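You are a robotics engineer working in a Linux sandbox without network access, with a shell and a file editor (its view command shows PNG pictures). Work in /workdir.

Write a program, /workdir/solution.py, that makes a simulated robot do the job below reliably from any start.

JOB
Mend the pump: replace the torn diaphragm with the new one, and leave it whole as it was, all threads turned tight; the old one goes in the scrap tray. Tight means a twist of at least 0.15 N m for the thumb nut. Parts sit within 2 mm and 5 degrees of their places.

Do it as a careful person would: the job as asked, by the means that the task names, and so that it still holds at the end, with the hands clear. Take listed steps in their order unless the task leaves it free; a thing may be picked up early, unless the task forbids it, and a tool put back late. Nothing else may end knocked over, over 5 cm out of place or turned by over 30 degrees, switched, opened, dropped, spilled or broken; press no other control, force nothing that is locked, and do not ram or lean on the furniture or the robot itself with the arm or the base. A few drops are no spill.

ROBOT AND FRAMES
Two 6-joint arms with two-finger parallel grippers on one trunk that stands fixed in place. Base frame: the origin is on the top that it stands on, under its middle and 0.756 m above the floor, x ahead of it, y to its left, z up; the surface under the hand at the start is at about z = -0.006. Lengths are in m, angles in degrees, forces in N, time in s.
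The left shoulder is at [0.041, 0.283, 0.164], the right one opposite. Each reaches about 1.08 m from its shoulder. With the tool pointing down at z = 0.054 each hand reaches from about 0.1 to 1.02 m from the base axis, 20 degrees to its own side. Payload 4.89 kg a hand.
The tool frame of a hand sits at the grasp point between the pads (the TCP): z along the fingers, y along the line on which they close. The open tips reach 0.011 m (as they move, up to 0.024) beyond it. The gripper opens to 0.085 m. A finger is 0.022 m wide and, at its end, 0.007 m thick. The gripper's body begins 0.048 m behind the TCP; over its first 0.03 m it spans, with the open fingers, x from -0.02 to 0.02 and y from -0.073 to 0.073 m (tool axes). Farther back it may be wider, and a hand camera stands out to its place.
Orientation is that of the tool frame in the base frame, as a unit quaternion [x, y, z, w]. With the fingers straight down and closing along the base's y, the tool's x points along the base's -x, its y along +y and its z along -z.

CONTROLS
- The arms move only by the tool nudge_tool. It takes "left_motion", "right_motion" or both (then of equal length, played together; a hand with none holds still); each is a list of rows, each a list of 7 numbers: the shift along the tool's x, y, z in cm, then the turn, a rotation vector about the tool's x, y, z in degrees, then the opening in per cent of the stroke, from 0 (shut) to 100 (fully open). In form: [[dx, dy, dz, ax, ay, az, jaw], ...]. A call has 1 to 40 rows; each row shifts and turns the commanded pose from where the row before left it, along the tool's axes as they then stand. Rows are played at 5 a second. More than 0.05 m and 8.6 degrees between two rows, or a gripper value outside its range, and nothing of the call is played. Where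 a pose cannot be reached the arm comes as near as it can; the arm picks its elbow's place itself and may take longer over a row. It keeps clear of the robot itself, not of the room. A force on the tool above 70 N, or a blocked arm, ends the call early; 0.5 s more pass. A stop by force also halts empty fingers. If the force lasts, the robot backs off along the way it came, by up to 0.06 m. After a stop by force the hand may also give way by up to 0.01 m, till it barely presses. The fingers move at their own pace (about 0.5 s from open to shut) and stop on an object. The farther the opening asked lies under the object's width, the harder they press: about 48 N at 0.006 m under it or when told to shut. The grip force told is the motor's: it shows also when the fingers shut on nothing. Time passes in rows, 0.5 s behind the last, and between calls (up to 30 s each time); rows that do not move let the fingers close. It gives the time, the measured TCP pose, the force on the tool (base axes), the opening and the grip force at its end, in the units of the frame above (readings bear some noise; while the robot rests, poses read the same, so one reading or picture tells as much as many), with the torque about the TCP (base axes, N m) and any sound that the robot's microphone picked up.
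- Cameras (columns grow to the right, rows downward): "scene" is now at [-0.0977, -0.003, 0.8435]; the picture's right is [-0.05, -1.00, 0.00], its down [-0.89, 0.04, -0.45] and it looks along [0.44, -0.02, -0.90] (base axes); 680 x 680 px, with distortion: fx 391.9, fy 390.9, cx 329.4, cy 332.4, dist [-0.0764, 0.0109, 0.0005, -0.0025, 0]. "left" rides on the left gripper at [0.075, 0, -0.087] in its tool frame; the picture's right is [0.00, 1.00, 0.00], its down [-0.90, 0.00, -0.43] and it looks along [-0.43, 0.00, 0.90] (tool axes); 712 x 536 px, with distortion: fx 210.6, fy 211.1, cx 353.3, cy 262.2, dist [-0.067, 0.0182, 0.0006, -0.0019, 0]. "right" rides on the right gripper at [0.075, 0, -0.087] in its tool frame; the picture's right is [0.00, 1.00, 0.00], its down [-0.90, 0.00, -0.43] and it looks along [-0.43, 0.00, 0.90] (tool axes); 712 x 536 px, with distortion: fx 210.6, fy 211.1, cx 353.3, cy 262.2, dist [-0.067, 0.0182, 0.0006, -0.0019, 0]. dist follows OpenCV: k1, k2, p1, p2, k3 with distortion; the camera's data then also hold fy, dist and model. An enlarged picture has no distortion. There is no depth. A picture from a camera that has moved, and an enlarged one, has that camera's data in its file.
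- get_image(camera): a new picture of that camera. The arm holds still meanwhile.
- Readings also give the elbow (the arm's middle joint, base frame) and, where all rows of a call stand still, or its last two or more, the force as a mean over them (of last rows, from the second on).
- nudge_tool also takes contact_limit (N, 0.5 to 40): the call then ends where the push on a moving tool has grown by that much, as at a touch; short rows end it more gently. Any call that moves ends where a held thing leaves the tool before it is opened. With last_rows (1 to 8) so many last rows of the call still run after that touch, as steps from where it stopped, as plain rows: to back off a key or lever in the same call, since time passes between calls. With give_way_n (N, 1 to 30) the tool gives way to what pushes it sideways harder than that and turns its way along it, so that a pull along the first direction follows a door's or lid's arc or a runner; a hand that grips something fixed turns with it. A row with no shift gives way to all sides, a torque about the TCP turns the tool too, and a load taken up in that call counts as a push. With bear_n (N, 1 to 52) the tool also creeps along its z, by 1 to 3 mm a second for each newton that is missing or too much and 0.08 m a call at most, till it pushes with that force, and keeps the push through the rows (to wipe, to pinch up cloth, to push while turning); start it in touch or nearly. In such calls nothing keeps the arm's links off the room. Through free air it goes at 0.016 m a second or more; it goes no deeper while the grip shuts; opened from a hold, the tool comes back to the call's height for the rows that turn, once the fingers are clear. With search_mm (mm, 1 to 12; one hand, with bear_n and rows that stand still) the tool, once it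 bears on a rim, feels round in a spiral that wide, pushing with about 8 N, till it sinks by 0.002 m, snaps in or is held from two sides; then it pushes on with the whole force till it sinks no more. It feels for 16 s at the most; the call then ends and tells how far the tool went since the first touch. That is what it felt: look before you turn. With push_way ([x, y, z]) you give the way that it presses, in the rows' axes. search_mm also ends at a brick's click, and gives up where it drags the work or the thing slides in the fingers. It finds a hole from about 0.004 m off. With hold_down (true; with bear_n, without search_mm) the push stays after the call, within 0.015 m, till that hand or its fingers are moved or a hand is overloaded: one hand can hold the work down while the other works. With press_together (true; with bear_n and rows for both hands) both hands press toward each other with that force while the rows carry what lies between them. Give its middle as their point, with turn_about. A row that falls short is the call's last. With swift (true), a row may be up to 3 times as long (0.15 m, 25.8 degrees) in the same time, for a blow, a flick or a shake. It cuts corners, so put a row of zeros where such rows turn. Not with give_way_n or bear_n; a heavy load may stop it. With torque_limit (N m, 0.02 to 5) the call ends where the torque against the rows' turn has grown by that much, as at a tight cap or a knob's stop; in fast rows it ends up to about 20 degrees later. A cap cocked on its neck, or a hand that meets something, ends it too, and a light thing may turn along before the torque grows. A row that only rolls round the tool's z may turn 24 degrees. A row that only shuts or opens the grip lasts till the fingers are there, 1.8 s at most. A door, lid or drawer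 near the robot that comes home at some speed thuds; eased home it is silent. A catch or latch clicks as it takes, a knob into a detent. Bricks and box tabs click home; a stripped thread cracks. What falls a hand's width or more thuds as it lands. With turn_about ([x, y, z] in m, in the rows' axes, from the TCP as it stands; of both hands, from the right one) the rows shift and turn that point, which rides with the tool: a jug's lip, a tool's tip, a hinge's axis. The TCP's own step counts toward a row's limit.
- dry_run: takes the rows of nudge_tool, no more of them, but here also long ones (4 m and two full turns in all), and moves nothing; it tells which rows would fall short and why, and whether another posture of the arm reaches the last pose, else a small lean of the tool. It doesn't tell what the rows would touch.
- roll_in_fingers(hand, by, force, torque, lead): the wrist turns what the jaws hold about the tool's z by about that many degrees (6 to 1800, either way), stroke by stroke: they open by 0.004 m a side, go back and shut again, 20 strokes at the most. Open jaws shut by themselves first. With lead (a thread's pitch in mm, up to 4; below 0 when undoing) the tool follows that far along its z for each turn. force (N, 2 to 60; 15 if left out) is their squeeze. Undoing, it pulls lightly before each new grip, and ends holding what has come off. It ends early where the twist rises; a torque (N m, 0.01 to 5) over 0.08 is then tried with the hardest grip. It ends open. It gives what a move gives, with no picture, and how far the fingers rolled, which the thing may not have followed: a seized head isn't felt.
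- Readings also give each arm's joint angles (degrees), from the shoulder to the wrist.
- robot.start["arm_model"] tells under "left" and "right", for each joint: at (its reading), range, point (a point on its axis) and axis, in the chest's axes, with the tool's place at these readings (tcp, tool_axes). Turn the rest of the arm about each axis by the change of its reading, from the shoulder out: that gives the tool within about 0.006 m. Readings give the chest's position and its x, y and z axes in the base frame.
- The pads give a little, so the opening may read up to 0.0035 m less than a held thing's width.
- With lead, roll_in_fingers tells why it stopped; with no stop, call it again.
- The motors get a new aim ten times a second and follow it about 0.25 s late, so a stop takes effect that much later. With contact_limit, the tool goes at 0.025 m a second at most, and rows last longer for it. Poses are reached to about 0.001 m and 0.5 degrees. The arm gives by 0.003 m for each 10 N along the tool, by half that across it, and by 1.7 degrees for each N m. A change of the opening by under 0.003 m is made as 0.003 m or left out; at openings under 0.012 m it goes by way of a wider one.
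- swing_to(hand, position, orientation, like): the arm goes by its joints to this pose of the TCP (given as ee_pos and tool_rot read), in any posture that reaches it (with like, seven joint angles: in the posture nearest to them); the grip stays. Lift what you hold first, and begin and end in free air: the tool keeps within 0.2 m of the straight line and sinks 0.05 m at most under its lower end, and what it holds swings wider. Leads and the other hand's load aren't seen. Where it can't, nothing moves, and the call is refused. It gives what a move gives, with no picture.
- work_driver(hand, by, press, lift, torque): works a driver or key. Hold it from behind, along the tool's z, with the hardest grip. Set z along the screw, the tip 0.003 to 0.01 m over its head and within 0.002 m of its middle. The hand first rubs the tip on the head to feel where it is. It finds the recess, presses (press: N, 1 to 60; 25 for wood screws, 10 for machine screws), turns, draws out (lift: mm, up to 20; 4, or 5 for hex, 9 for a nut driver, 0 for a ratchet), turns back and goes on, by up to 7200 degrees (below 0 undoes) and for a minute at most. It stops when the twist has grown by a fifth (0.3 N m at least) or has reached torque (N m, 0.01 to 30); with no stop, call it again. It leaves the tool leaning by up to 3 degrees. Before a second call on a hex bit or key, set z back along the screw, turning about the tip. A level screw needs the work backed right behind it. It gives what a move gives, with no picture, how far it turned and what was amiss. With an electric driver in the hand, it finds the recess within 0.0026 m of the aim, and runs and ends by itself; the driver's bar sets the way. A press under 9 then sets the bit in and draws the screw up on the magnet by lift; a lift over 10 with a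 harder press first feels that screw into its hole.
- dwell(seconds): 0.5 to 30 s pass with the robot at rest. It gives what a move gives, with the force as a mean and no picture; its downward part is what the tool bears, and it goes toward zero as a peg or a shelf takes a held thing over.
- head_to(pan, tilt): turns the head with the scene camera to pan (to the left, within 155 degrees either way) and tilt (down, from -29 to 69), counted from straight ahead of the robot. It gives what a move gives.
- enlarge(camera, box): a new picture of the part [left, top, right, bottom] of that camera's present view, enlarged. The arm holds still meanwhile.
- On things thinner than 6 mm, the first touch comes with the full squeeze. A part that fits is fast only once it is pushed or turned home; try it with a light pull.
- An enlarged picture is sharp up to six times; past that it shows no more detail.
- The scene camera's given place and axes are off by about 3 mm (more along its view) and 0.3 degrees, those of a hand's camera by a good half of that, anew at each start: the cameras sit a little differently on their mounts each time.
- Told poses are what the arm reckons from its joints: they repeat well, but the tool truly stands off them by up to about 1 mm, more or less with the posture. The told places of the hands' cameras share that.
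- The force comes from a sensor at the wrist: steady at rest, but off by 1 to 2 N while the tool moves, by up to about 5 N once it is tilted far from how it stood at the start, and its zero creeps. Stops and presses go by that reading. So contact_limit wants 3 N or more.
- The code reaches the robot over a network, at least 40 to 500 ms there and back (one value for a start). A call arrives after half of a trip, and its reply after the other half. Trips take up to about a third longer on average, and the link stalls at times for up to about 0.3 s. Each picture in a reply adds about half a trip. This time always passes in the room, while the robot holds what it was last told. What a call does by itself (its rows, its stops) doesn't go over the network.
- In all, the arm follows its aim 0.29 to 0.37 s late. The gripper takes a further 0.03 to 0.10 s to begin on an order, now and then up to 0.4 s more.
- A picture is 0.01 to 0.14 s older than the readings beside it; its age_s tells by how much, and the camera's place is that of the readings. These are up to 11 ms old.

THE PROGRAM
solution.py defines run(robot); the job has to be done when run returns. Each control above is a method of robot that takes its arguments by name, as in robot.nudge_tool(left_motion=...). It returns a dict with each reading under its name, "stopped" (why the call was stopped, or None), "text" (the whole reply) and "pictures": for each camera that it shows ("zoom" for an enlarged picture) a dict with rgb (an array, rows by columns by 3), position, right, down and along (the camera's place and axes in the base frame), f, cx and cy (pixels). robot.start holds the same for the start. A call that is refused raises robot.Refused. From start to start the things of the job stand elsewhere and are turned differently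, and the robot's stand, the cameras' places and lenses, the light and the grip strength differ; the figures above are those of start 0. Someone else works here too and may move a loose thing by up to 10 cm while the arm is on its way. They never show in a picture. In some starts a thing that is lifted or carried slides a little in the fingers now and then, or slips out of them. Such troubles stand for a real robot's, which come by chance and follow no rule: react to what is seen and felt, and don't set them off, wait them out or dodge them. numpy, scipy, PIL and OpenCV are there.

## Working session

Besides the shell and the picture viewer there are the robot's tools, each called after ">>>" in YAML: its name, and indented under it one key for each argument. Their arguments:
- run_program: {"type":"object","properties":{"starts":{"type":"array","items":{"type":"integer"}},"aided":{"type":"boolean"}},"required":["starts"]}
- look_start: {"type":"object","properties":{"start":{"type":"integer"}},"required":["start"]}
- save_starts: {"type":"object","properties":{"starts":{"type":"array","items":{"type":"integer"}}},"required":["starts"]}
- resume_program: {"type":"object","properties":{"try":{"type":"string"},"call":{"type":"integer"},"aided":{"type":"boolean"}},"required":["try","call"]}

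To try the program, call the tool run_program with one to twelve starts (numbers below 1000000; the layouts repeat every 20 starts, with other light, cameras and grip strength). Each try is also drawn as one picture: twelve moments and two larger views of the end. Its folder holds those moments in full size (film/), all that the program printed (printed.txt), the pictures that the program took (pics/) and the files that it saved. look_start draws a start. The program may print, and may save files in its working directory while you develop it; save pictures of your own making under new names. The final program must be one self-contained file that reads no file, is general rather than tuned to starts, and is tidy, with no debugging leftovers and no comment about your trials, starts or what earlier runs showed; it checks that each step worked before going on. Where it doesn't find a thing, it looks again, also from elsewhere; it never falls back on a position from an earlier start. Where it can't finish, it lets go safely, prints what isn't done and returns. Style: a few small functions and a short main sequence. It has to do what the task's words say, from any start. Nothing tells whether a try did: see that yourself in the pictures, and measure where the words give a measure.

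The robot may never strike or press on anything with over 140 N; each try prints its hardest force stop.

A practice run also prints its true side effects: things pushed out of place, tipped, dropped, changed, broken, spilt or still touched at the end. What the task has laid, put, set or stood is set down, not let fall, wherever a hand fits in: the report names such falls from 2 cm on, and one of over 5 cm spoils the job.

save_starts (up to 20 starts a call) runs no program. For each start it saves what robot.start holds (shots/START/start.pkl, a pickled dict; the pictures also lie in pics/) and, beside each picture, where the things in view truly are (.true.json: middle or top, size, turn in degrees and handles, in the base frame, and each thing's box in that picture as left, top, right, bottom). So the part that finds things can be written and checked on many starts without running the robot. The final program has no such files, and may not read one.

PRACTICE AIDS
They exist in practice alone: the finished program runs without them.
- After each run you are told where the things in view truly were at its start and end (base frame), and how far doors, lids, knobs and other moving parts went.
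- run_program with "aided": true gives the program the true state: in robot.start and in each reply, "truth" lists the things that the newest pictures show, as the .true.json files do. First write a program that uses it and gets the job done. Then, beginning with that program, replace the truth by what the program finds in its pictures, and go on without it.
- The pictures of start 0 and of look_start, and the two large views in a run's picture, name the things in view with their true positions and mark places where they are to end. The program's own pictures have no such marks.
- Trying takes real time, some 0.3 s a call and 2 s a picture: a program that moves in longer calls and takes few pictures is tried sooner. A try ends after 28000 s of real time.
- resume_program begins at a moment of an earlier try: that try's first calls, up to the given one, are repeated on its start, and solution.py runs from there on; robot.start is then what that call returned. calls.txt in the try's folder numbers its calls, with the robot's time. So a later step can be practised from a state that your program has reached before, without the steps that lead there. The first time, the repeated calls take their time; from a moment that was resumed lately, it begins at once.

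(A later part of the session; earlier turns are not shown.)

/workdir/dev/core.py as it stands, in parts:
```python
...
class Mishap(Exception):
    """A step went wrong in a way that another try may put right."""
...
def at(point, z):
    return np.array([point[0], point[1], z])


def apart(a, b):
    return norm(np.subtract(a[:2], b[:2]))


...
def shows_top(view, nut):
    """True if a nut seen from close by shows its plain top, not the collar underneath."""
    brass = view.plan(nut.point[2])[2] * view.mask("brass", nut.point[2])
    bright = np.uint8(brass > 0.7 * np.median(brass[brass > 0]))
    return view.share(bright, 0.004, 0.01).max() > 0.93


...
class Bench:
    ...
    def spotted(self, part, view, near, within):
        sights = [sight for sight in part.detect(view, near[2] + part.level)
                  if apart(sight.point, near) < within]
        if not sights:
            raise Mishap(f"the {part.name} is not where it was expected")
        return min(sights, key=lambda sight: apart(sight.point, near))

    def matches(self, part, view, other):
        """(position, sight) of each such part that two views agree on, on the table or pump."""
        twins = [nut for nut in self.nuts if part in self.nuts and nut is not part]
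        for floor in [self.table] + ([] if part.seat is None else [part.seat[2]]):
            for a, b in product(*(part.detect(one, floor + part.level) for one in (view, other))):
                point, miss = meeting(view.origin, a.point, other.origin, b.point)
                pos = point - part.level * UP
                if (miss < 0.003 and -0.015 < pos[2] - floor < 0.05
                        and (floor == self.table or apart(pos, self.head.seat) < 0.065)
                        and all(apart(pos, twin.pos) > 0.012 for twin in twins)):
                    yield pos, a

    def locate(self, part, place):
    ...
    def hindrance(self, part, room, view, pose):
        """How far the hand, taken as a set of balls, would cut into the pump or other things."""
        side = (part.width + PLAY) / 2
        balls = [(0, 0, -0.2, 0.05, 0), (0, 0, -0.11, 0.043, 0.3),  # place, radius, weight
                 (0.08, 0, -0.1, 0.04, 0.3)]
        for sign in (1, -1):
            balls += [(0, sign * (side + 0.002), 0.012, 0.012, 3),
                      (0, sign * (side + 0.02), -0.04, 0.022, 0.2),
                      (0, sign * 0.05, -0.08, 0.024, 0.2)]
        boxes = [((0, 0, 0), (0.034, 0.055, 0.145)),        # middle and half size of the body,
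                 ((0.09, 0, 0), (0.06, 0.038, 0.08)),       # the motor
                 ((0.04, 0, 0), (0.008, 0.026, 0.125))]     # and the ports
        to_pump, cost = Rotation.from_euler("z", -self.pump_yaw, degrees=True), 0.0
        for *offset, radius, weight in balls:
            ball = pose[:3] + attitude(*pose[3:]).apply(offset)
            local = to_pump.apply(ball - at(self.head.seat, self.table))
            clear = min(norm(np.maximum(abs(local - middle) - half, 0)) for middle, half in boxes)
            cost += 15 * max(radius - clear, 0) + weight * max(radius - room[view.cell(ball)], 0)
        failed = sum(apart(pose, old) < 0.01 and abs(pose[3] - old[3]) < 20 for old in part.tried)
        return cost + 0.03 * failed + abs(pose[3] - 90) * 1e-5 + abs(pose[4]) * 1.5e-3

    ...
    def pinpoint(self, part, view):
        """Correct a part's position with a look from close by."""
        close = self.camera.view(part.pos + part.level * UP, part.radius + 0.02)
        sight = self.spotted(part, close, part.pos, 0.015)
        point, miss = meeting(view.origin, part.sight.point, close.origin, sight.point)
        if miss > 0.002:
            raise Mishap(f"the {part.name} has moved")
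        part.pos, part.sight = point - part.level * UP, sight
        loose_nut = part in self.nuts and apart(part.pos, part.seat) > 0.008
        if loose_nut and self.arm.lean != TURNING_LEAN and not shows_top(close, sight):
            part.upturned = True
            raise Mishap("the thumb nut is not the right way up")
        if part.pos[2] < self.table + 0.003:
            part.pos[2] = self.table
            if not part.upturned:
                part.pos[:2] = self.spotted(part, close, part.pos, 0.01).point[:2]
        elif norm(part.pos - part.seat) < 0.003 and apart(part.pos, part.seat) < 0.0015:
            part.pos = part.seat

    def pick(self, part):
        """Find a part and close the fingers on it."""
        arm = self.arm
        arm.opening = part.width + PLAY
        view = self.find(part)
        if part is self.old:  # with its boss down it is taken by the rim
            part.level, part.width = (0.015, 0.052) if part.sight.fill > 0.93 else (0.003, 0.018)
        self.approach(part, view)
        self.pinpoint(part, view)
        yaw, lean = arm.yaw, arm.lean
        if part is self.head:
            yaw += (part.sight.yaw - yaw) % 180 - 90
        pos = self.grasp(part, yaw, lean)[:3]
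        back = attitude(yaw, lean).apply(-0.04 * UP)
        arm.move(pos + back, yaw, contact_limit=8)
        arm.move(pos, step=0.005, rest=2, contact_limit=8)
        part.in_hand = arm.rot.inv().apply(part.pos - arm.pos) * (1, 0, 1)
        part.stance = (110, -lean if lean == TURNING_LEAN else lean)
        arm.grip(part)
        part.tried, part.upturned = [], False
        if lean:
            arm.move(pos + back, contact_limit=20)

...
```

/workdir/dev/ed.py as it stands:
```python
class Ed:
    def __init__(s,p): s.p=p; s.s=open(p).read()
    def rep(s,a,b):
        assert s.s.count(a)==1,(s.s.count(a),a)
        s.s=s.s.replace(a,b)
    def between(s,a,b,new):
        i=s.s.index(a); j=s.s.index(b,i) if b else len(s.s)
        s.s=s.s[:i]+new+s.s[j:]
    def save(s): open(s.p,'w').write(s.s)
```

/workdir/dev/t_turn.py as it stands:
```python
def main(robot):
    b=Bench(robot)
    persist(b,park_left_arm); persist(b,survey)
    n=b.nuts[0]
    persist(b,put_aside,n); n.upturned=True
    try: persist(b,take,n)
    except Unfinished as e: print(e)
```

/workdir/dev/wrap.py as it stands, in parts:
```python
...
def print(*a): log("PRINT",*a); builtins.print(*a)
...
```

>>> run_program:
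  starts: [130,131,132,133]
  aided: true

```text
start 130: the program ran to its end; ended at 411 s after 128 calls; force stops 0; side effects: dp nut1 is still touched; picture: runs/018_start130/film.png
truly, at the start (base frame, m): new diaphragm middle [0.077, 0.079, 0.003], turned -45.0 degrees; valve plate middle [0.199, 0.052, 0.093], turned -84.0 degrees; head cover middle [0.209, 0.053, 0.114], turned -84.0 degrees; thumb nut middle [0.195, 0.09, 0.131], turned -84.0 degrees; thumb nut middle [0.203, 0.014, 0.131], turned -84.0 degrees; scrap top [0.36, -0.084, -0.002], turned -82.0 degrees; leaflet middle [0.408, 0.406, 0.127], turned -100.0 degrees; scrap tray middle [0.36, -0.084, 0.007], turned -82.0 degrees
truly, at the end (base frame, m): new diaphragm middle [0.077, 0.079, 0.003], turned -45.0 degrees; valve plate middle [0.199, 0.052, 0.093], turned -84.0 degrees; head cover middle [0.209, 0.053, 0.114], turned -84.0 degrees; thumb nut middle [0.195, 0.09, 0.131], turned -84.0 degrees; thumb nut middle [0.209, -0.109, 0.001], turned -170.0 degrees; scrap top [0.36, -0.084, -0.002], turned -82.0 degrees; scrap tray middle [0.36, -0.084, 0.007], turned -82.0 degrees
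Trying again: the thumb nut had to be taken aslant.
Trying again: a pose is out of reach.

start 131: the program ran to its end; ended at 605 s after 204 calls; force stops 0; side effects: dp nut1 is still touched; picture: runs/018_start131/film.png
truly, at the start (base frame, m): new diaphragm middle [0.122, 0.092, 0.006], turned 0.0 degrees; valve plate middle [0.226, 0.074, 0.097], turned -87.0 degrees; head cover middle [0.235, 0.074, 0.118], turned -87.0 degrees; thumb nut middle [0.224, 0.112, 0.134], turned -87.0 degrees; thumb nut middle [0.228, 0.036, 0.134], turned -87.0 degrees; scrap top [0.234, -0.172, 0.002], turned -66.0 degrees; leaflet middle [0.434, 0.411, 0.13], turned -89.0 degrees
truly, at the end (base frame, m): new diaphragm middle [0.122, 0.092, 0.006], turned 0.0 degrees; valve plate middle [0.226, 0.074, 0.097], turned -87.0 degrees; head cover middle [0.235, 0.074, 0.118], turned -87.0 degrees; thumb nut middle [0.224, 0.112, 0.134], turned -87.0 degrees; thumb nut middle [0.372, -0.096, 0.004], turned -59.0 degrees; scrap top [0.234, -0.172, 0.002], turned -66.0 degrees; scrap tray middle [0.234, -0.172, 0.01], turned -66.0 degrees
Trying again: the thumb nut had to be taken aslant.
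Trying again: the thumb nut had to be taken aslant.
Trying again: the thumb nut is not the right way up.
Trying again: the thumb nut had to be taken aslant.
Trying again: the fingers did not close on the thumb nut.
Trying again: the thumb nut had to be taken aslant.

start 132: the program ran to its end; ended at 443 s after 129 calls; force stops 0; side effects: dp nut1 is still touched; picture: runs/018_start132/film.png
truly, at the start (base frame, m): new diaphragm middle [0.132, 0.143, 0.005], turned 120.0 degrees; valve plate middle [0.189, 0.002, 0.095], turned -92.0 degrees; head cover middle [0.198, 0.001, 0.116], turned -92.0 degrees; thumb nut middle [0.19, 0.04, 0.133], turned -92.0 degrees; thumb nut middle [0.187, -0.036, 0.133], turned -92.0 degrees; scrap top [0.165, -0.215, 0.0], turned -92.0 degrees; leaflet middle [0.436, 0.144, 0.129], turned -82.0 degrees
truly, at the end (base frame, m): new diaphragm middle [0.132, 0.143, 0.005], turned 120.0 degrees; valve plate middle [0.189, 0.002, 0.095], turned -92.0 degrees; head cover middle [0.198, 0.001, 0.116], turned -92.0 degrees; thumb nut middle [0.19, 0.04, 0.133], turned -92.0 degrees; thumb nut middle [0.36, -0.202, 0.003], turned -98.0 degrees; scrap top [0.165, -0.215, 0.0], turned -92.0 degrees; scrap tray middle [0.165, -0.215, 0.009], turned -92.0 degrees; leaflet middle [0.436, 0.144, 0.129], turned -82.0 degrees
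Trying again: the fingers did not close on the thumb nut.
Trying again: the thumb nut has slipped out of the fingers.
Trying again: the thumb nut is not where it was expected.

start 133: the program ran to its end; ended at 626 s after 232 calls; force stops 0; side effects: none; picture: runs/018_start133/film.png
truly, at the start (base frame, m): new diaphragm middle [0.293, 0.207, 0.001], turned -70.0 degrees; valve plate middle [0.269, -0.027, 0.091], turned -95.0 degrees; head cover middle [0.279, -0.028, 0.112], turned -95.0 degrees; thumb nut middle [0.272, 0.011, 0.129], turned -95.0 degrees; thumb nut middle [0.266, -0.065, 0.129], turned -95.0 degrees; scrap top [0.396, -0.213, -0.004], turned -111.0 degrees; leaflet middle [0.585, 0.165, 0.125], turned -107.0 degrees; scrap tray middle [0.396, -0.213, 0.005], turned -111.0 degrees
truly, at the end (base frame, m): new diaphragm middle [0.293, 0.207, 0.001], turned -70.0 degrees; valve plate middle [0.269, -0.027, 0.091], turned -95.0 degrees; head cover middle [0.279, -0.028, 0.112], turned -95.0 degrees; thumb nut middle [0.272, 0.011, 0.129], turned -95.0 degrees; thumb nut middle [0.277, -0.128, -0.001], turned -95.0 degrees; scrap top [0.396, -0.213, -0.004], turned -111.0 degrees; scrap tray middle [0.396, -0.213, 0.005], turned -111.0 degrees; leaflet middle [0.585, 0.165, 0.125], turned -107.0 degrees
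Trying again: the thumb nut is not where it was expected.
Trying again: the fingers did not close on the thumb nut.
Trying again: the fingers did not close on the thumb nut.
Trying again: the fingers did not close on the thumb nut.
Trying again: the fingers did not close on the thumb nut.
Trying again: the fingers did not close on the thumb nut.
Trying again: the fingers did not close on the thumb nut.
Trying again: the fingers did not close on the thumb nut.
Trying again: the fingers did not close on the thumb nut.
Trying again: the fingers did not close on the thumb nut.
10 tries failed
```

```bash
cd /workdir && for s in 130 131 132 133; do echo == $s; grep -E "grip>jaws|^EST find thumb|PRINT|lay>sink|fit_nut>pick " runs/018_start$s/log.txt | sed 's/  */ /g'| cut -c1-150 | tail -n +4 | head -15; done
```

```text
== 130
EST find thumb nut [ 210. -113.5 -4. ] err [1. 0.5 2. ] (0, -85.0) [180. 23.2 22.7 98.6]
83 332.1 pick>grip>jaws [ 199.4 -113.3 26.5] [179.7 40.2 -0.2] F [-1.2 1.4 2.5] Tz -0.12 gap 21.5 
PRINT Trying again: the thumb nut had to be taken aslant.
105 360.5 clear_hand>lay>sink [ 232. -122.2 19.8] [110.2 -40.2 -0. ] F [-0.6 1.7 1.3] Tz -0.02 gap 21.5 in [-0.7 -0.1 35.7] 81 stopped in row 15 CONTA
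PRINT Trying again: a pose is out of reach.
113 385.7 clear_hand>lay>sink [ 209.4 -122.9 29.8] [90.2 0. 0. ] F [-0.4 0.3 1.4] Tz 0.01 gap 21.5 in [-8.9 -0.6 38.8] 37 stopped in row 16 CONTACT 
EST find thumb nut [ 209.9 -108.5 -3.6] err [0.9 0.5 2.4] (0, -170.0) [90. 22.7 22.7 98.6]
127 411.3 pick>grip>jaws [ 209.3 -108.5 21.1] [89.7 0. 0.2] F [-1. 0. 0.8] Tz 0.0 gap 21.5 
== 131
EST find thumb nut [370.8 -61.7 -1.8] err [-0.2 -0.7 0.2] (0, -86.0) [180. 22.7 21.5 98.3]
89 337.4 pick>grip>jaws [378.3 -57. 30.2] [29.9 40.1 0. ] F [-0.6 -0.5 0.3] Tz 0.05 gap 22.0 
PRINT Trying again: the thumb nut had to be taken aslant.
98 363.2 clear_hand>lay>sink [ 378.1 -114.7 23.1] [110.3 -40.3 -0.2] F [-3.9 -2.4 3.6] Tz -0.29 gap 22.0 in [-0.2 -0.2 37. ] 80 stopped in row 14 CONT
EST find thumb nut [375.7 -93.6 2.8] err [-0.3 -1.6 9.8] (90, 21.0) [21.8 22.7 14.9 96.8]
112 391.8 pick>grip>jaws [372.5 -84.2 33.2] [111.8 40.2 0.2] F [ 2.1 2.7 -1.1] Tz -0.23 gap 21.7 
PRINT Trying again: the thumb nut had to be taken aslant.
121 417.2 clear_hand>lay>sink [ 379.6 -117.1 22.9] [110.2 -39.7 -0.1] F [-3.5 -1.5 1.6] Tz -0.29 gap 21.7 in [-3.3 -0.1 31.2] 170 stopped in row 15 CO
EST find thumb nut [371.8 -97.7 -4.5] err [-0.2 -0.7 -2.5] (180, 70.0) [180. 22.7 22.1 98.2]
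PRINT Trying again: the thumb nut is not the right way up.
EST find thumb nut [371.9 -97.7 -4.6] err [-0.1 -0.7 -2.6] (180, 70.0) [45. 22.8 22.4 98.4]
144 463.9 pick>grip>jaws [376.5 -90.2 27.1] [60.1 40. 0.2] F [ 0.8 1.2 -0.2] Tz 0.06 gap 21.7 
PRINT Trying again: the thumb nut had to be taken aslant.
153 489.4 clear_hand>lay>sink [ 379.5 -116.9 23.1] [110.1 -39.6 0. ] F [-4. -0.9 2. ] Tz -0.31 gap 21.7 in [ 0.5 -0.7 33.4] 100 stopped in row 15 CONT
EST find thumb nut [374.1 -98.7 3.8] err [-0.9 -0.7 5.8] (90, -161.0) [18.4 22.9 15.1 96.2]
== 132
EST find thumb nut [ 320. -162.9 -4.3] err [ 1. 0.1 -0.3] (0, -94.0) [180. 23.8 23.2 98.6]
89 355.5 pick>grip>jaws [ 329.6 -162. 34.3] [-0.1 40.2 -0.1] F [2.4 0.4 4.2] Tz 0.05 gap 12.7 
90 357.4 pick>grip>jaws [ 329.6 -162.1 34.5] [-0.1 40.2 -0.3] F [ 0.7 0.8 -3.3] Tz 0.03 gap 37.7 
PRINT Trying again: the fingers did not close on the thumb nut.
EST find thumb nut [ 316.6 -160.7 -1.5] err [ 0.6 -0.7 2.5] (0, -99.0) [90. 23.8 23.8 98.6]
102 388.1 pick>grip>jaws [ 309.2 -156.1 33.4] [150. 40. -0.1] F [-2.5 1.5 5.9] Tz 0.0 gap 20.8 
PRINT Trying again: the thumb nut has slipped out of the fingers.
EST find thumb nut [ 317.3 -160.8 -3.5] err [ 1.3 -0.8 0.5] (0, -98.0) [180. 23.8 23.2 98.7]
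PRINT Trying again: the thumb nut is not where it was expected.
EST find thumb nut [ 360.4 -203.2 -2.6] err [ 0.4 -0.2 1.4] (0, -98.0) [90. 23.8 23.8 98.3]
128 442.9 pick>grip>jaws [ 360.1 -202.5 24. ] [59.9 -0.2 0.3] F [-0.3 0.1 -0.1] Tz 0.01 gap 22.1 
== 133
EST find thumb nut [ 250.5 -178.5 -8.3] err [ 0.5 -0.5 -0.3] (0, -93.0) [180. 22.7 22.1 98.7]
PRINT Trying again: the thumb nut is not where it was expected.
EST find thumb nut [ 278. -129.5 -8.6] err [ 1. -0.5 -0.6] (0, -94.0) [90. 22.7 22.7 98.1]
110 362.7 pick>grip>jaws [ 283. -137.4 31. ] [-60.2 40.2 -0.1] F [ 0.6 -0.5 1.1] Tz -0.02 gap 12.7 
111 364.0 pick>grip>jaws [ 283. -137.4 30.9] [-60.2 40.2 -0.1] F [ 0.7 -0.8 1.2] Tz -0.02 gap 37.5 
PRINT Trying again: the fingers did not close on the thumb nut.
EST find thumb nut [ 278. -129.6 -9.2] err [ 1. -0.6 -1.2] (0, -94.0) [90. 22.7 22.7 98.5]
125 395.5 pick>grip>jaws [ 285.8 -133.8 32.3] [-29.9 39.9 0.1] F [-0.1 -0.3 0.3] Tz -0.03 gap 12.7 
126 396.8 pick>grip>jaws [ 285.8 -133.8 32.3] [-29.9 39.9 0.1] F [-0.1 -0.3 0.3] Tz -0.04 gap 37.5 
PRINT Trying again: the fingers did not close on the thumb nut.
EST find thumb nut [ 278.1 -129.4 -7.4] err [ 1.1 -0.4 0.6] (0, -94.0) [180. 22.7 22.1 98.2]
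140 428.0 pick>grip>jaws [ 282.7 -138. 30.7] [-60.3 40.3 -0.1] F [ 0.7 -1.3 3.5] Tz -0.02 gap 12.7 
141 429.3 pick>grip>jaws [ 282.7 -137.7 29.9] [-60.3 40.3 -0.1] F [ 0.6 -0.3 0. ] Tz 0.0 gap 37.5 
PRINT Trying again: the fingers did not close on the thumb nut.
EST find thumb nut [ 277.8 -129.1 -6.9] err [ 0.8 -0.1 1.1] (0, -95.0) [180. 23.2 22.1 98.4]
```

```bash
cd /workdir && grep -A3 "^105 360.5" runs/018_start130/log.txt | cut -c1-330; python3 - <<'E'
import sys; sys.path.insert(0,'dev')
from ed import Ed
e=Ed('dev/core.py')
e.rep("                    yield pos, a\n","                    yield (pos if pos[2] > floor + 0.012 else at(pos, floor)), a\n")
e.between('''        loose_nut = part in''','''        elif norm(part.pos - part.seat)''','''        if part in self.nuts and apart(point, part.seat) > 0.008 and not shows_top(close, sight):
            part.upturned = True
            raise Mishap("the thumb nut is not the right way up")
        if part.pos[2] < self.table + 0.003:
            part.pos = at(self.spotted(part, close, at(point, self.table), 0.01).point, self.table)
''')
e.rep('''        self.pinpoint(part, view)
        yaw, lean = arm.yaw, arm.lean
''','''        yaw, lean = arm.yaw, arm.lean
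        if not lean:
            self.pinpoint(part, view)
''')
e.save()
E
cat dev/core.py dev/wrap.py dev/t_turn.py > solution.py; python3 -c "import solution"
```

```text
105 360.5 clear_hand>lay>sink [ 232.  -122.2   19.8] [110.2 -40.2  -0. ] F [-0.6  1.7  1.3] Tz -0.02 gap 21.5 in [-0.7 -0.1 35.7] 81 stopped in row 15 CONTACT {'right hand out of reach, approached as far as the arm can': "row 15 (row 15: the arm would meet the robot's body; short by 0.004 m and 0.0 degrees)"}
PRINT Trying again: a pose is out of reach.
106 366.3 clear_hand>free_spot>look>travel [ 232.1 -122.6  314.1] [110.1 -40.1   0. ] F [-0.9  2.1 -1. ] Tz -0.04 gap 21.5 in [-0.9 -0.2 36.2] 81  
107 369.8 clear_hand>free_spot>look>travel [ 359.9 -187.6  314.1] [90.2  0.2  0. ] F [-0.7  0.1  0.1] Tz -0.01 gap 21.5 in [-8.7 -0.1 39.1] 40  
```

>>> run_program:
  starts: [132,133,134]
  aided: true

```text
start 132: the program ran to its end; ended at 616 s after 187 calls; force stops 0; side effects: dp nut1 is still touched; picture: runs/019_start132/film.png
truly, at the start (base frame, m): new diaphragm middle [0.132, 0.143, 0.005], turned 120.0 degrees; valve plate middle [0.189, 0.002, 0.095], turned -92.0 degrees; head cover middle [0.198, 0.001, 0.116], turned -92.0 degrees; thumb nut middle [0.19, 0.04, 0.133], turned -92.0 degrees; thumb nut middle [0.187, -0.036, 0.133], turned -92.0 degrees; scrap top [0.165, -0.215, 0.0], turned -92.0 degrees; leaflet middle [0.436, 0.144, 0.129], turned -82.0 degrees
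truly, at the end (base frame, m): new diaphragm middle [0.132, 0.143, 0.005], turned 120.0 degrees; valve plate middle [0.189, 0.002, 0.095], turned -92.0 degrees; head cover middle [0.198, 0.001, 0.116], turned -92.0 degrees; thumb nut middle [0.19, 0.04, 0.133], turned -92.0 degrees; thumb nut middle [0.323, -0.173, 0.003], turned -53.0 degrees; scrap top [0.165, -0.215, 0.0], turned -92.0 degrees; scrap tray middle [0.165, -0.215, 0.009], turned -92.0 degrees; leaflet middle [0.446, 0.151, 0.129], turned -79.0 degrees
Trying again: the thumb nut had to be taken aslant.
Trying again: the thumb nut had to be taken aslant.
Trying again: the thumb nut is not the right way up.
Trying again: the thumb nut had to be taken aslant.
Trying again: the thumb nut had to be taken aslant.

start 133: the program ran to its end; ended at 526 s after 195 calls; force stops 0; side effects: dp nut1 is still touched; picture: runs/019_start133/film.png
truly, at the start (base frame, m): new diaphragm middle [0.293, 0.207, 0.001], turned -70.0 degrees; valve plate middle [0.269, -0.027, 0.091], turned -95.0 degrees; head cover middle [0.279, -0.028, 0.112], turned -95.0 degrees; thumb nut middle [0.272, 0.011, 0.129], turned -95.0 degrees; thumb nut middle [0.266, -0.065, 0.129], turned -95.0 degrees; scrap top [0.396, -0.213, -0.004], turned -111.0 degrees; leaflet middle [0.585, 0.165, 0.125], turned -107.0 degrees; scrap tray middle [0.396, -0.213, 0.005], turned -111.0 degrees
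truly, at the end (base frame, m): new diaphragm middle [0.293, 0.207, 0.001], turned -70.0 degrees; valve plate middle [0.269, -0.027, 0.091], turned -95.0 degrees; head cover middle [0.279, -0.028, 0.112], turned -95.0 degrees; thumb nut middle [0.272, 0.011, 0.129], turned -95.0 degrees; thumb nut middle [0.249, -0.177, -0.001], turned 77.0 degrees; scrap top [0.396, -0.213, -0.004], turned -111.0 degrees; scrap tray middle [0.396, -0.213, 0.005], turned -111.0 degrees
Trying again: the thumb nut had to be taken aslant.
Trying again: the thumb nut had to be taken aslant.
Trying again: the thumb nut is not where it was expected.
Trying again: the thumb nut had to be taken aslant.

start 134: the program ran to its end; ended at 585 s after 179 calls; force stops 0; side effects: dp nut1 is still touched; picture: runs/019_start134/film.png
truly, at the start (base frame, m): new diaphragm middle [0.159, -0.105, 0.005], turned 59.0 degrees; valve plate middle [0.18, 0.024, 0.095], turned -89.0 degrees; head cover middle [0.189, 0.024, 0.116], turned -89.0 degrees; thumb nut middle [0.179, 0.062, 0.133], turned -89.0 degrees; thumb nut middle [0.181, -0.014, 0.133], turned -89.0 degrees; scrap top [0.322, -0.126, 0.0], turned -56.0 degrees; leaflet middle [0.386, 0.374, 0.129], turned -105.0 degrees
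truly, at the end (base frame, m): new diaphragm middle [0.159, -0.105, 0.005], turned 59.0 degrees; valve plate middle [0.18, 0.024, 0.095], turned -89.0 degrees; head cover middle [0.189, 0.024, 0.116], turned -89.0 degrees; thumb nut middle [0.179, 0.062, 0.133], turned -89.0 degrees; thumb nut middle [0.494, -0.106, 0.003], turned -106.0 degrees; scrap top [0.322, -0.126, 0.0], turned -56.0 degrees; scrap tray middle [0.322, -0.126, 0.009], turned -56.0 degrees
Trying again: the thumb nut had to be taken aslant.
Trying again: the thumb nut had to be taken aslant.
Trying again: the thumb nut is not the right way up.
Trying again: the thumb nut had to be taken aslant.
Trying again: the thumb nut had to be taken aslant.
```

```bash
cd /workdir && grep -E "grip>jaws|blocked|hardest" runs/019_start132/log.txt | sed 's/  */ /g'| cut -c1-150; grep -E "^END thumb" runs/019_*/log.txt; sed -i 's/balls = \[(0, 0, -0.2, 0.05, 0), /balls = [(0, 0, -0.2, 0.05, 0.2), /' dev/core.py; cat dev/core.py dev/wrap.py > solution.py; echo 'DROP={"thumb nut":0.3,"head":0.0,"torn diaphragm":0.5,"new diaphragm":0.4}' >> solution.py; python3 -c "import solution"
```

```text
68 127.7 put_aside>pick>grip>jaws [188.1 -36.1 153.6] [87.7 -0. -0.2] F [ 0.2 -0.8 3. ] Tz 0.01 gap 22.1 
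88 362.6 pick>grip>jaws [ 330.1 -162.5 24.1] [-0.1 40.1 -0.1] F [ 1.3 1.2 -2.7] Tz 0.08 gap 22.1 
110 421.9 pick>grip>jaws [ 317.9 -163.7 24. ] [110.8 39.5 0.2] F [-0.6 0.7 1.2] Tz 0.04 gap 21.6 
141 500.2 pick>grip>jaws [ 330.8 -170. 23.8] [30. 40. -0.2] F [ 0.3 1. -2.1] Tz 0.03 gap 22.1 
163 558.2 pick>grip>jaws [ 318.2 -161.1 24.1] [109.9 40. -0.2] F [-1.7 0.6 1.3] Tz 0.1 gap 22.1 
186 615.6 pick>grip>jaws [ 323.4 -172.9 22. ] [105. -0.1 0.2] F [-0.1 0.1 0.6] Tz 0.01 gap 22.1 
runs/019_start132/log.txt:END thumb nut [0.19, 0.04, 0.133] -92.0 0
runs/019_start132/log.txt:END thumb nut [0.323, -0.173, 0.003] -53.0 0
runs/019_start133/log.txt:END thumb nut [0.272, 0.011, 0.129] -95.0 0
runs/019_start133/log.txt:END thumb nut [0.249, -0.177, -0.001] 77.0 0
runs/019_start134/log.txt:END thumb nut [0.179, 0.062, 0.133] -89.0 0
runs/019_start134/log.txt:END thumb nut [0.494, -0.106, 0.003] -106.0 0
```

>>> run_program:
  starts: [122,135,136,137,138,139,141,144]
  aided: true

```text
start 122: the program ran to its end; ended at 1383 s after 379 calls; force stops 0; side effects: none; picture: runs/020_start122/film.png
truly, at the start (base frame, m): new diaphragm middle [0.359, 0.085, 0.006], turned 107.0 degrees; valve plate middle [0.256, -0.019, 0.097], turned -88.0 degrees; head cover middle [0.266, -0.019, 0.118], turned -88.0 degrees; thumb nut middle [0.255, 0.019, 0.134], turned -88.0 degrees; thumb nut middle [0.257, -0.057, 0.134], turned -88.0 degrees; scrap top [0.301, -0.202, 0.002], turned -63.0 degrees; leaflet middle [0.573, 0.278, 0.13], turned -79.0 degrees; scrap tray middle [0.301, -0.202, 0.01], turned -63.0 degrees
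truly, at the end (base frame, m): new diaphragm middle [0.256, -0.019, 0.089], turned -84.0 degrees; valve plate middle [0.256, -0.018, 0.097], turned -89.0 degrees; head cover middle [0.266, -0.018, 0.118], turned -89.0 degrees; thumb nut middle [0.255, 0.019, 0.134], turned 7.0 degrees; thumb nut middle [0.257, -0.057, 0.134], turned 59.0 degrees; torn diaphragm middle [0.302, -0.202, 0.01], turned -90.0 degrees; scrap top [0.301, -0.202, 0.002], turned -63.0 degrees; scrap tray middle [0.301, -0.202, 0.01], turned -63.0 degrees
Trying again: the thumb nut has slipped out of the fingers.
Trying again: the thumb nut is not where it was expected.
Trying again: the thumb nut has slipped out of the fingers.
Trying again: the thumb nut had to be taken aslant.
Trying again: the thumb nut is not the right way up.
Trying again: the thumb nut had to be taken aslant.
Trying again: the thumb nut had to be taken aslant.
Trying again: the thumb nut has slipped out of the fingers.
The pump is mended and both nuts are tight.

start 135: the program ran to its end; ended at 632 s after 148 calls; force stops 0; side effects: none; picture: runs/020_start135/film.png
truly, at the start (base frame, m): new diaphragm middle [0.121, 0.058, 0.005], turned 142.0 degrees; valve plate middle [0.242, 0.037, 0.095], turned -90.0 degrees; head cover middle [0.252, 0.037, 0.116], turned -90.0 degrees; thumb nut middle [0.243, 0.075, 0.133], turned -90.0 degrees; thumb nut middle [0.242, -0.001, 0.133], turned -90.0 degrees; scrap top [0.353, -0.181, 0.0], turned -88.0 degrees; scrap tray middle [0.353, -0.181, 0.009], turned -88.0 degrees; leaflet middle [0.5, 0.343, 0.129], turned -103.0 degrees
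truly, at the end (base frame, m): new diaphragm middle [0.121, 0.058, 0.005], turned 142.0 degrees; valve plate middle [0.242, 0.037, 0.095], turned -90.0 degrees; head cover middle [0.252, 0.037, 0.116], turned -90.0 degrees; thumb nut middle [0.199, 0.531, 0.007], turned 107.0 degrees; thumb nut middle [0.191, -0.128, 0.003], turned -90.0 degrees; scrap top [0.353, -0.181, 0.0], turned -88.0 degrees; scrap tray middle [0.353, -0.181, 0.009], turned -88.0 degrees
Trying again: the thumb nut has slipped out of the fingers.
Stopped: the thumb nut was not found. Not done: take the second nut off; lift the head off; scrap the torn diaphragm; fit the new diaphragm; put the head back; fit and tighten the second nut; fit and tighten the first nut.

start 136: the program ran to its end; ended at 719 s after 238 calls; force stops 0; side effects: none; picture: runs/020_start136/film.png
truly, at the start (base frame, m): new diaphragm middle [0.337, 0.174, 0.006], turned -88.0 degrees; valve plate middle [0.238, 0.085, 0.096], turned -88.0 degrees; head cover middle [0.248, 0.085, 0.117], turned -88.0 degrees; thumb nut middle [0.237, 0.123, 0.134], turned -88.0 degrees; thumb nut middle [0.24, 0.047, 0.134], turned -88.0 degrees; scrap top [0.404, -0.101, 0.001], turned -101.0 degrees; leaflet middle [0.559, 0.333, 0.13], turned -81.0 degrees; scrap tray middle [0.404, -0.101, 0.01], turned -101.0 degrees
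truly, at the end (base frame, m): new diaphragm middle [0.337, 0.174, 0.006], turned -88.0 degrees; valve plate middle [0.238, 0.085, 0.096], turned -88.0 degrees; head cover middle [0.248, 0.085, 0.117], turned -88.0 degrees; thumb nut middle [0.237, 0.123, 0.134], turned -88.0 degrees; thumb nut middle [0.256, -0.085, 0.008], turned -160.0 degrees; scrap top [0.404, -0.101, 0.001], turned -101.0 degrees; scrap tray middle [0.404, -0.101, 0.01], turned -101.0 degrees
Trying again: the thumb nut has slipped out of the fingers.
Trying again: the thumb nut had to be taken aslant.
Trying again: the thumb nut is not the right way up.
Trying again: the thumb nut had to be taken aslant.
Trying again: the thumb nut had to be taken aslant.
Trying again: the thumb nut has slipped out of the fingers.
Trying again: the thumb nut had to be taken aslant.
Trying again: the thumb nut has slipped out of the fingers.
Trying again: the thumb nut is not the right way up.
Trying again: the thumb nut had to be taken aslant.
Stopped: 10 tries failed. Not done: take the first nut off; take the second nut off; lift the head off; scrap the torn diaphragm; fit the new diaphragm; put the head back; fit and tighten the second nut; fit and tighten the first nut.

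start 137: the program ran to its end; ended at 931 s after 281 calls; force stops 0; side effects: dp torn was dropped, not set down; picture: runs/020_start137/film.png
truly, at the start (base frame, m): new diaphragm middle [0.13, 0.158, -0.001], turned 110.0 degrees; valve plate middle [0.237, -0.065, 0.089], turned -87.0 degrees; head cover middle [0.247, -0.065, 0.11], turned -87.0 degrees; thumb nut middle [0.236, -0.027, 0.127], turned -87.0 degrees; thumb nut middle [0.239, -0.103, 0.127], turned -87.0 degrees; scrap top [0.193, -0.28, -0.006], turned -103.0 degrees; leaflet middle [0.433, 0.266, 0.123], turned -79.0 degrees
truly, at the end (base frame, m): new diaphragm middle [0.13, 0.158, -0.001], turned 110.0 degrees; valve plate middle [0.383, -0.381, 0.001], turned -87.0 degrees; head cover middle [0.392, -0.381, 0.022], turned -87.0 degrees; thumb nut middle [0.458, -0.231, -0.003], turned -90.0 degrees; thumb nut middle [0.354, -0.23, -0.003], turned -85.0 degrees; torn diaphragm middle [0.217, -0.152, -0.001], turned 172.0 degrees; scrap top [0.193, -0.28, -0.006], turned -103.0 degrees; scrap tray middle [0.193, -0.28, 0.003], turned -103.0 degrees
Trying again: the torn diaphragm has slipped out of the fingers.
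Trying again: the hand met something on its way.
Trying again: the hand met something on its way.
Trying again: the hand met something on its way.
Trying again: the torn diaphragm has slipped out of the fingers.
Trying again: the hand met something on its way.
Trying again: the hand met something on its way.
Trying again: the hand met something on its way.
Trying again: the torn diaphragm has slipped out of the fingers.
Trying again: the hand met something on its way.
Stopped: 10 tries failed. Not done: scrap the torn diaphragm; fit the new diaphragm; put the head back; fit and tighten the second nut; fit and tighten the first nut.

start 138: the program ran to its end; ended at 1363 s after 386 calls; force stops 0; side effects: dp torn was dropped, not set down; picture: runs/020_start138/film.png
truly, at the start (base frame, m): new diaphragm middle [0.245, 0.252, 0.001], turned 48.0 degrees; valve plate middle [0.181, 0.033, 0.091], turned -90.0 degrees; head cover middle [0.19, 0.033, 0.112], turned -90.0 degrees; thumb nut middle [0.181, 0.071, 0.129], turned -90.0 degrees; thumb nut middle [0.18, -0.005, 0.129], turned -90.0 degrees; scrap top [0.315, -0.118, -0.004], turned -119.0 degrees; leaflet middle [0.467, 0.318, 0.125], turned -79.0 degrees; scrap tray middle [0.315, -0.118, 0.005], turned -119.0 degrees
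truly, at the end (base frame, m): 
Trying again: the thumb nut has slipped out of the fingers.
Trying again: the thumb nut has slipped out of the fingers.
Trying again: the torn diaphragm has slipped out of the fingers.
Trying again: the torn diaphragm has slipped out of the fingers.
Trying again: the torn diaphragm had to be taken aslant.
Trying again: the torn diaphragm has slipped out of the fingers.
The pump is mended and both nuts are tight.

start 139: the program ran to its end; ended at 1326 s after 318 calls; force stops 0; side effects: none; picture: runs/020_start139/film.png
truly, at the start (base frame, m): new diaphragm middle [0.262, 0.229, 0.0], turned -177.0 degrees; valve plate middle [0.254, 0.042, 0.09], turned -91.0 degrees; head cover middle [0.263, 0.042, 0.111], turned -91.0 degrees; thumb nut middle [0.254, 0.08, 0.128], turned -91.0 degrees; thumb nut middle [0.253, 0.004, 0.128], turned -91.0 degrees; scrap top [0.313, -0.114, -0.005], turned -80.0 degrees; leaflet middle [0.566, 0.375, 0.124], turned -100.0 degrees; scrap tray middle [0.313, -0.114, 0.004], turned -80.0 degrees
truly, at the end (base frame, m): new diaphragm middle [0.254, 0.043, 0.083], turned 169.0 degrees; valve plate middle [0.253, 0.043, 0.09], turned -91.0 degrees; head cover middle [0.263, 0.043, 0.111], turned -91.0 degrees; thumb nut middle [0.254, 0.08, 0.128], turned -98.0 degrees; thumb nut middle [0.253, 0.004, 0.128], turned -16.0 degrees; torn diaphragm middle [0.313, -0.114, 0.004], turned -91.0 degrees; scrap top [0.313, -0.114, -0.005], turned -80.0 degrees; scrap tray middle [0.313, -0.114, 0.004], turned -80.0 degrees
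Trying again: the torn diaphragm has slipped out of the fingers.
Trying again: the thumb nut has slipped out of the fingers.
Trying again: the thumb nut has slipped out of the fingers.
Trying again: the thumb nut has slipped out of the fingers.
The pump is mended and both nuts are tight.

start 141: the program ran to its end; ended at 890 s after 298 calls; force stops 0; side effects: none; picture: runs/020_start141/film.png
truly, at the start (base frame, m): new diaphragm middle [0.222, 0.043, 0.008], turned -175.0 degrees; valve plate middle [0.251, -0.108, 0.098], turned -94.0 degrees; head cover middle [0.26, -0.108, 0.119], turned -94.0 degrees; thumb nut middle [0.254, -0.07, 0.135], turned -94.0 degrees; thumb nut middle [0.248, -0.145, 0.135], turned -94.0 degrees; scrap top [0.322, -0.368, 0.003], turned -119.0 degrees; leaflet middle [0.446, 0.216, 0.132], turned -88.0 degrees; scrap tray middle [0.322, -0.368, 0.011], turned -119.0 degrees
truly, at the end (base frame, m): new diaphragm middle [0.166, 0.09, 0.008], turned -179.0 degrees; valve plate middle [0.532, -0.394, 0.01], turned -94.0 degrees; head cover middle [0.541, -0.394, 0.031], turned -94.0 degrees; thumb nut middle [0.532, -0.242, 0.005], turned 74.0 degrees; thumb nut middle [0.427, -0.243, 0.005], turned -93.0 degrees; torn diaphragm middle [0.321, -0.368, 0.012], turned -132.0 degrees; scrap top [0.322, -0.368, 0.003], turned -119.0 degrees; scrap tray middle [0.322, -0.368, 0.011], turned -119.0 degrees
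Trying again: the thumb nut has slipped out of the fingers.
Trying again: the torn diaphragm has slipped out of the fingers.
Trying again: the torn diaphragm had to be taken aslant.
Trying again: the new diaphragm has slipped out of the fingers.
Stopped: the new diaphragm was not found. Not done: fit the new diaphragm; put the head back; fit and tighten the second nut; fit and tighten the first nut.

start 144: the program ran to its end; ended at 784 s after 248 calls; force stops 0; side effects: none; picture: runs/020_start144/film.png
truly, at the start (base frame, m): new diaphragm middle [0.368, 0.155, 0.007], turned 153.0 degrees; valve plate middle [0.223, 0.03, 0.098], turned -96.0 degrees; head cover middle [0.233, 0.029, 0.119], turned -96.0 degrees; thumb nut middle [0.227, 0.068, 0.135], turned -96.0 degrees; thumb nut middle [0.219, -0.008, 0.135], turned -96.0 degrees; scrap top [0.323, -0.151, 0.003], turned -58.0 degrees; leaflet middle [0.579, 0.188, 0.131], turned -101.0 degrees; scrap tray middle [0.323, -0.151, 0.011], turned -58.0 degrees
truly, at the end (base frame, m): new diaphragm middle [0.368, 0.155, 0.007], turned 153.0 degrees; valve plate middle [0.223, 0.03, 0.098], turned -96.0 degrees; head cover middle [0.233, 0.029, 0.119], turned -96.0 degrees; thumb nut middle [0.227, 0.068, 0.135], turned -96.0 degrees; thumb nut middle [0.493, -0.146, 0.005], turned -161.0 degrees; scrap top [0.323, -0.151, 0.003], turned -58.0 degrees; scrap tray middle [0.323, -0.151, 0.011], turned -58.0 degrees; leaflet middle [0.579, 0.188, 0.131], turned -101.0 degrees
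Trying again: the thumb nut has slipped out of the fingers.
Trying again: the thumb nut had to be taken aslant.
Trying again: the thumb nut is not the right way up.
Trying again: the fingers did not close on the thumb nut.
Trying again: the thumb nut had to be taken aslant.
Trying again: the thumb nut had to be taken aslant.
Trying again: the thumb nut is not the right way up.
Trying again: the thumb nut had to be taken aslant.
Trying again: the thumb nut had to be taken aslant.
Trying again: the thumb nut is not the right way up.
Stopped: 10 tries failed. Not done: take the first nut off; take the second nut off; lift the head off; scrap the torn diaphragm; fit the new diaphragm; put the head back; fit and tighten the second nut; fit and tighten the first nut.
```

```bash
cd /workdir && grep -h "^DROP" runs/020_*/log.txt | python3 -c "
import sys,re
for l in sys.stdin:
    m=re.match(r'DROP (.*) from \[([^\]]*)\] (.*)',l); p=[int(float(v)) for v in m[2].split()]
    t=[x for x in eval(m[3])]; t=min(t,key=lambda x:x[1][2]) if t else None
    print(m[1][:5],p,t and ([int(v*1000) for v in t[1]],t[3]),end=' | ')
"; echo; for s in 137 141 144; do echo == $s; n=$(grep -n "^DROP" runs/020_start$s/log.txt | head -1 | cut -d: -f1); tail -n +$n runs/020_start$s/log.txt | grep -B1 -E "^PRINT|^EST find (torn|thumb)|^END new" | grep -v -E "^--|enlarge|slipped|left the tool" | sed 's/  */ /g'| cut -c1-140 | tail -$([ $s = 141 ] && echo 3 || echo 28); done
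```

```text
thumb [362, -139, 179] ([337, -102, 4], 0) | thumb [460, -182, 181] ([448, -189, 9], 90) | thumb [449, -240, 317] ([544, -258, 4], 0) | thumb [249, -80, 118] ([173, -84, 8], 90) | thumb [265, -119, 315] ([211, 13, 6], 35) | thumb [211, -8, 316] ([224, -24, 4], 180) | torn  [222, -172, 175] ([218, -152, -1], 180) | torn  [217, -153, 92] ([218, -152, -1], 180) | torn  [218, -154, 80] ([217, -152, -1], 180) | thumb [431, -222, 172] ([451, -189, -1], 0) | torn  [227, -21, 179] ([177, 51, 88], 142) | torn  [314, -118, 120] ([219, -50, 1], 180) | torn  [340, -312, 153] ([340, -312, 1], 180) | torn  [253, 42, 167] ([254, 43, 83], 0) | thumb [459, -226, 124] ([458, -227, -2], 0) | thumb [371, -97, 172] ([399, -138, -2], 0) | thumb [397, -138, 175] ([398, -139, -2], 0) | thumb [286, -102, 180] ([427, -243, 5], 0) | torn  [282, -221, 185] ([269, -203, 8], 0) | new d [246, -84, 184] ([166, 90, 8], 180) | thumb [273, -33, 179] ([301, -38, 5], 180) | 
== 137
EST find torn diaphragm [ 219. -152.9 -10. ] err [ 1. -0.9 0. ] (180, 172.0) [90. 54.4 54.4 98.7]
156 673.1 scrap>pick>approach>travel [ 196.8 -152.7 91.4] [ 0.1 -20.1 0.1] F [ 0.4 -1.7 2.1] Tz 0.05 gap 68.4 stopped in row 30 CONTACT 
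PRINT Trying again: the hand met something on its way.
EST find torn diaphragm [ 219. -152.9 -10. ] err [ 1. -0.9 0. ] (180, 172.0) [90. 52.7 52.7 98.7]
169 702.8 scrap>pick>approach>travel [ 196.8 -152.8 91.6] [ 0.1 -20.4 0.1] F [ 0. -1.8 1.6] Tz 0.05 gap 68.4 stopped in row 30 CONTACT 
PRINT Trying again: the hand met something on its way.
EST find torn diaphragm [ 219. -153.1 -10. ] err [ 1. -1.1 0. ] (180, 172.0) [90. 52.7 52.7 98.7]
182 732.4 scrap>pick>approach>travel [ 195.4 -153. 90.7] [ 0.2 -20. 0.3] F [-0.3 -1.3 1.6] Tz 0.07 gap 68.4 stopped in row 30 CONTACT 
PRINT Trying again: the hand met something on its way.
EST find torn diaphragm [ 219. -153.1 -10. ] err [ 1. -1.1 0. ] (180, 172.0) [180. 52.7 52.1 98.8]
204 772.4 scrap>lay>carry>travel [ 217.7 -153. 92. ] [89.8 -0.4 -0.1] F [-0.5 0.4 0. ] Tz -0.03 gap 43.2 in [ -0.3 -0.2 102. ] 180 
EST find torn diaphragm [ 219.2 -153.3 -10. ] err [ 1.2 -1.3 0. ] (180, 172.0) [90. 52.7 52.7 98.9]
217 799.5 scrap>pick>approach>travel [ 196.6 -153.2 91.5] [ 0.4 -20. -0.1] F [ 1.2 -0.7 1. ] Tz 0.02 gap 68.1 stopped in row 30 CONTACT 
PRINT Trying again: the hand met something on its way.
EST find torn diaphragm [ 218.9 -153.1 -10. ] err [ 0.9 -1.1 0. ] (180, 172.0) [90. 52.7 52.7 98.9]
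230 829.2 scrap>pick>approach>travel [ 196. -153.6 90.8] [ -0.2 -20.1 0.3] F [ 0.4 -1.8 1.6] Tz 0.06 gap 68.1 stopped in row 30 CONTACT 
PRINT Trying again: the hand met something on its way.
EST find torn diaphragm [ 219.1 -153.4 -10. ] err [ 1.1 -1.4 0. ] (180, 172.0) [90. 52.1 52.1 98.9]
243 858.8 scrap>pick>approach>travel [ 196. -152.5 91.3] [ -0.2 -19.8 0.3] F [ 0. -2. 1.7] Tz 0.05 gap 68.1 stopped in row 30 CONTACT 
PRINT Trying again: the hand met something on its way.
EST find torn diaphragm [ 219.1 -153.3 -10. ] err [ 1.1 -1.3 0. ] (180, 172.0) [180. 52.7 52.1 98.8]
265 899.1 scrap>lay>carry>travel [ 218.1 -154.5 80.6] [89.8 0.1 -0.1] F [-0.4 1. -0.2] Tz -0.03 gap 43.2 in [-2.6 1.2 90.6] 180 
EST find torn diaphragm [ 218.2 -154. -10. ] err [ 1.2 -2. 0. ] (180, 172.0) [90. 52.7 52.1 98.9]
278 926.5 scrap>pick>approach>travel [ 196.3 -153.8 90.6] [ -0.2 -20.3 0. ] F [ 0.4 -1.8 1.1] Tz 0.05 gap 68.1 stopped in row 30 CONTACT 
PRINT Trying again: the hand met something on its way.
PRINT Stopped: 10 tries failed. Not done: scrap the torn diaphragm; fit the new diaphragm; put the head back; fit and tighten the second nut
280 929.9 clear_hand [ 196.4 -154.3 310.3] [ -0.2 -20.3 -0.1] F [ 1.2 -0.2 0.2] Tz 0.02 gap 68.1 
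END new diaphragm [0.13, 0.158, -0.001] 110.0 0
== 141
PRINT Stopped: the new diaphragm was not found. Not done: fit the new diaphragm; put the head back; fit and tighten the second nut; fit and 
297 889.9 clear_hand [ 420.9 -349.6 319.3] [90.3 0. 0. ] F [-0.5 0.5 1.1] Tz 0.01 gap 34.0 
END new diaphragm [0.166, 0.09, 0.008] -179.0 180
== 144
65 315.1 put_aside>lay>carry>travel [273.3 -33. 179.6] [-179.8 -0.3 -0. ] F [-0.7 0.7 -0.3] Tz -0.01 gap 12.7 in [ 28.8 5.1 180.4] 180 {'hea
EST find thumb nut [302. -38.2 -2. ] err [ 1. -0.2 -1. ] (180, 125.0) [90. 22.7 22.7 98.2]
EST pick thumb nut [302. -38.2 -2. ] err [ -0. 12.8 -38. ] (180, 125.0) [90. 22.7 22.7 98.2]
PRINT Trying again: the thumb nut had to be taken aslant.
EST find thumb nut [ 489.8 -119.2 -2. ] err None None [180. 22.7 22.1 98.3]
PRINT Trying again: the thumb nut is not the right way up.
EST find thumb nut [ 489.6 -119.3 -2. ] err None None [45. 22.8 22. 98.1]
117 442.7 put_aside>pick>grip>jaws [ 497.1 -123.1 26. ] [-30. 40.1 -0.1] F [0. 0.4 0.3] Tz 0.02 gap 38.4 
PRINT Trying again: the fingers did not close on the thumb nut.
EST find thumb nut [ 560.2 -142.6 -2. ] err [ 1.2 -0.6 -1. ] (180, 147.0) [90. 22.7 22.7 98.3]
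EST pick thumb nut [ 560.2 -142.6 -2. ] err [ 23.2 -13.6 -31. ] (179, 146.0) [90. 22.7 22.7 98.3]
PRINT Trying again: the thumb nut had to be taken aslant.
EST find thumb nut [ 497.4 -125.4 -2. ] err [ 0.4 -0.4 4. ] (90, 20.0) [18.4 22.8 15.1 97.9]
EST pick thumb nut [ 497.4 -125.4 -2. ] err [ -7.6 24.6 -27. ] (90, 19.0) [18.4 22.8 15.1 97.9]
PRINT Trying again: the thumb nut had to be taken aslant.
EST find thumb nut [ 493.7 -145.9 -2. ] err None None [18.4 22.9 22.2 98.2]
PRINT Trying again: the thumb nut is not the right way up.
EST find thumb nut [ 493.8 -145.6 -2. ] err None None [180. 22.7 22.1 98.5]
EST pick thumb nut [ 493.8 -145.6 -2. ] err [-21.2 12.4 -32. ] (180, -104.0) [180. 22.7 22.1 98.5]
PRINT Trying again: the thumb nut had to be taken aslant.
EST find thumb nut [ 495.4 -126.5 -2. ] err [ 0.4 -0.5 -0. ] (90, 20.0) [21.8 22.8 14.9 96.7]
EST pick thumb nut [ 495.4 -126.5 -2. ] err [ -8.6 23.5 -32. ] (90, 20.0) [21.8 22.8 14.9 96.7]
PRINT Trying again: the thumb nut had to be taken aslant.
EST find thumb nut [ 494.2 -146.5 -2. ] err [ 1.2 -0.5 -1. ] (180, -161.0) [180. 22.7 22.1 98.5]
PRINT Trying again: the thumb nut is not the right way up.
PRINT Stopped: 10 tries failed. Not done: take the first nut off; take the second nut off; lift the head off; scrap the torn diaphragm; fit 
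247 782.9 clear_hand [ 494.1 -146.3 317.5] [89.8 -0.1 0.2] F [ 0.2 0.3 -0.1] Tz 0.0 gap 37.9 
END new diaphragm [0.368, 0.155, 0.007] 153.0 0
```

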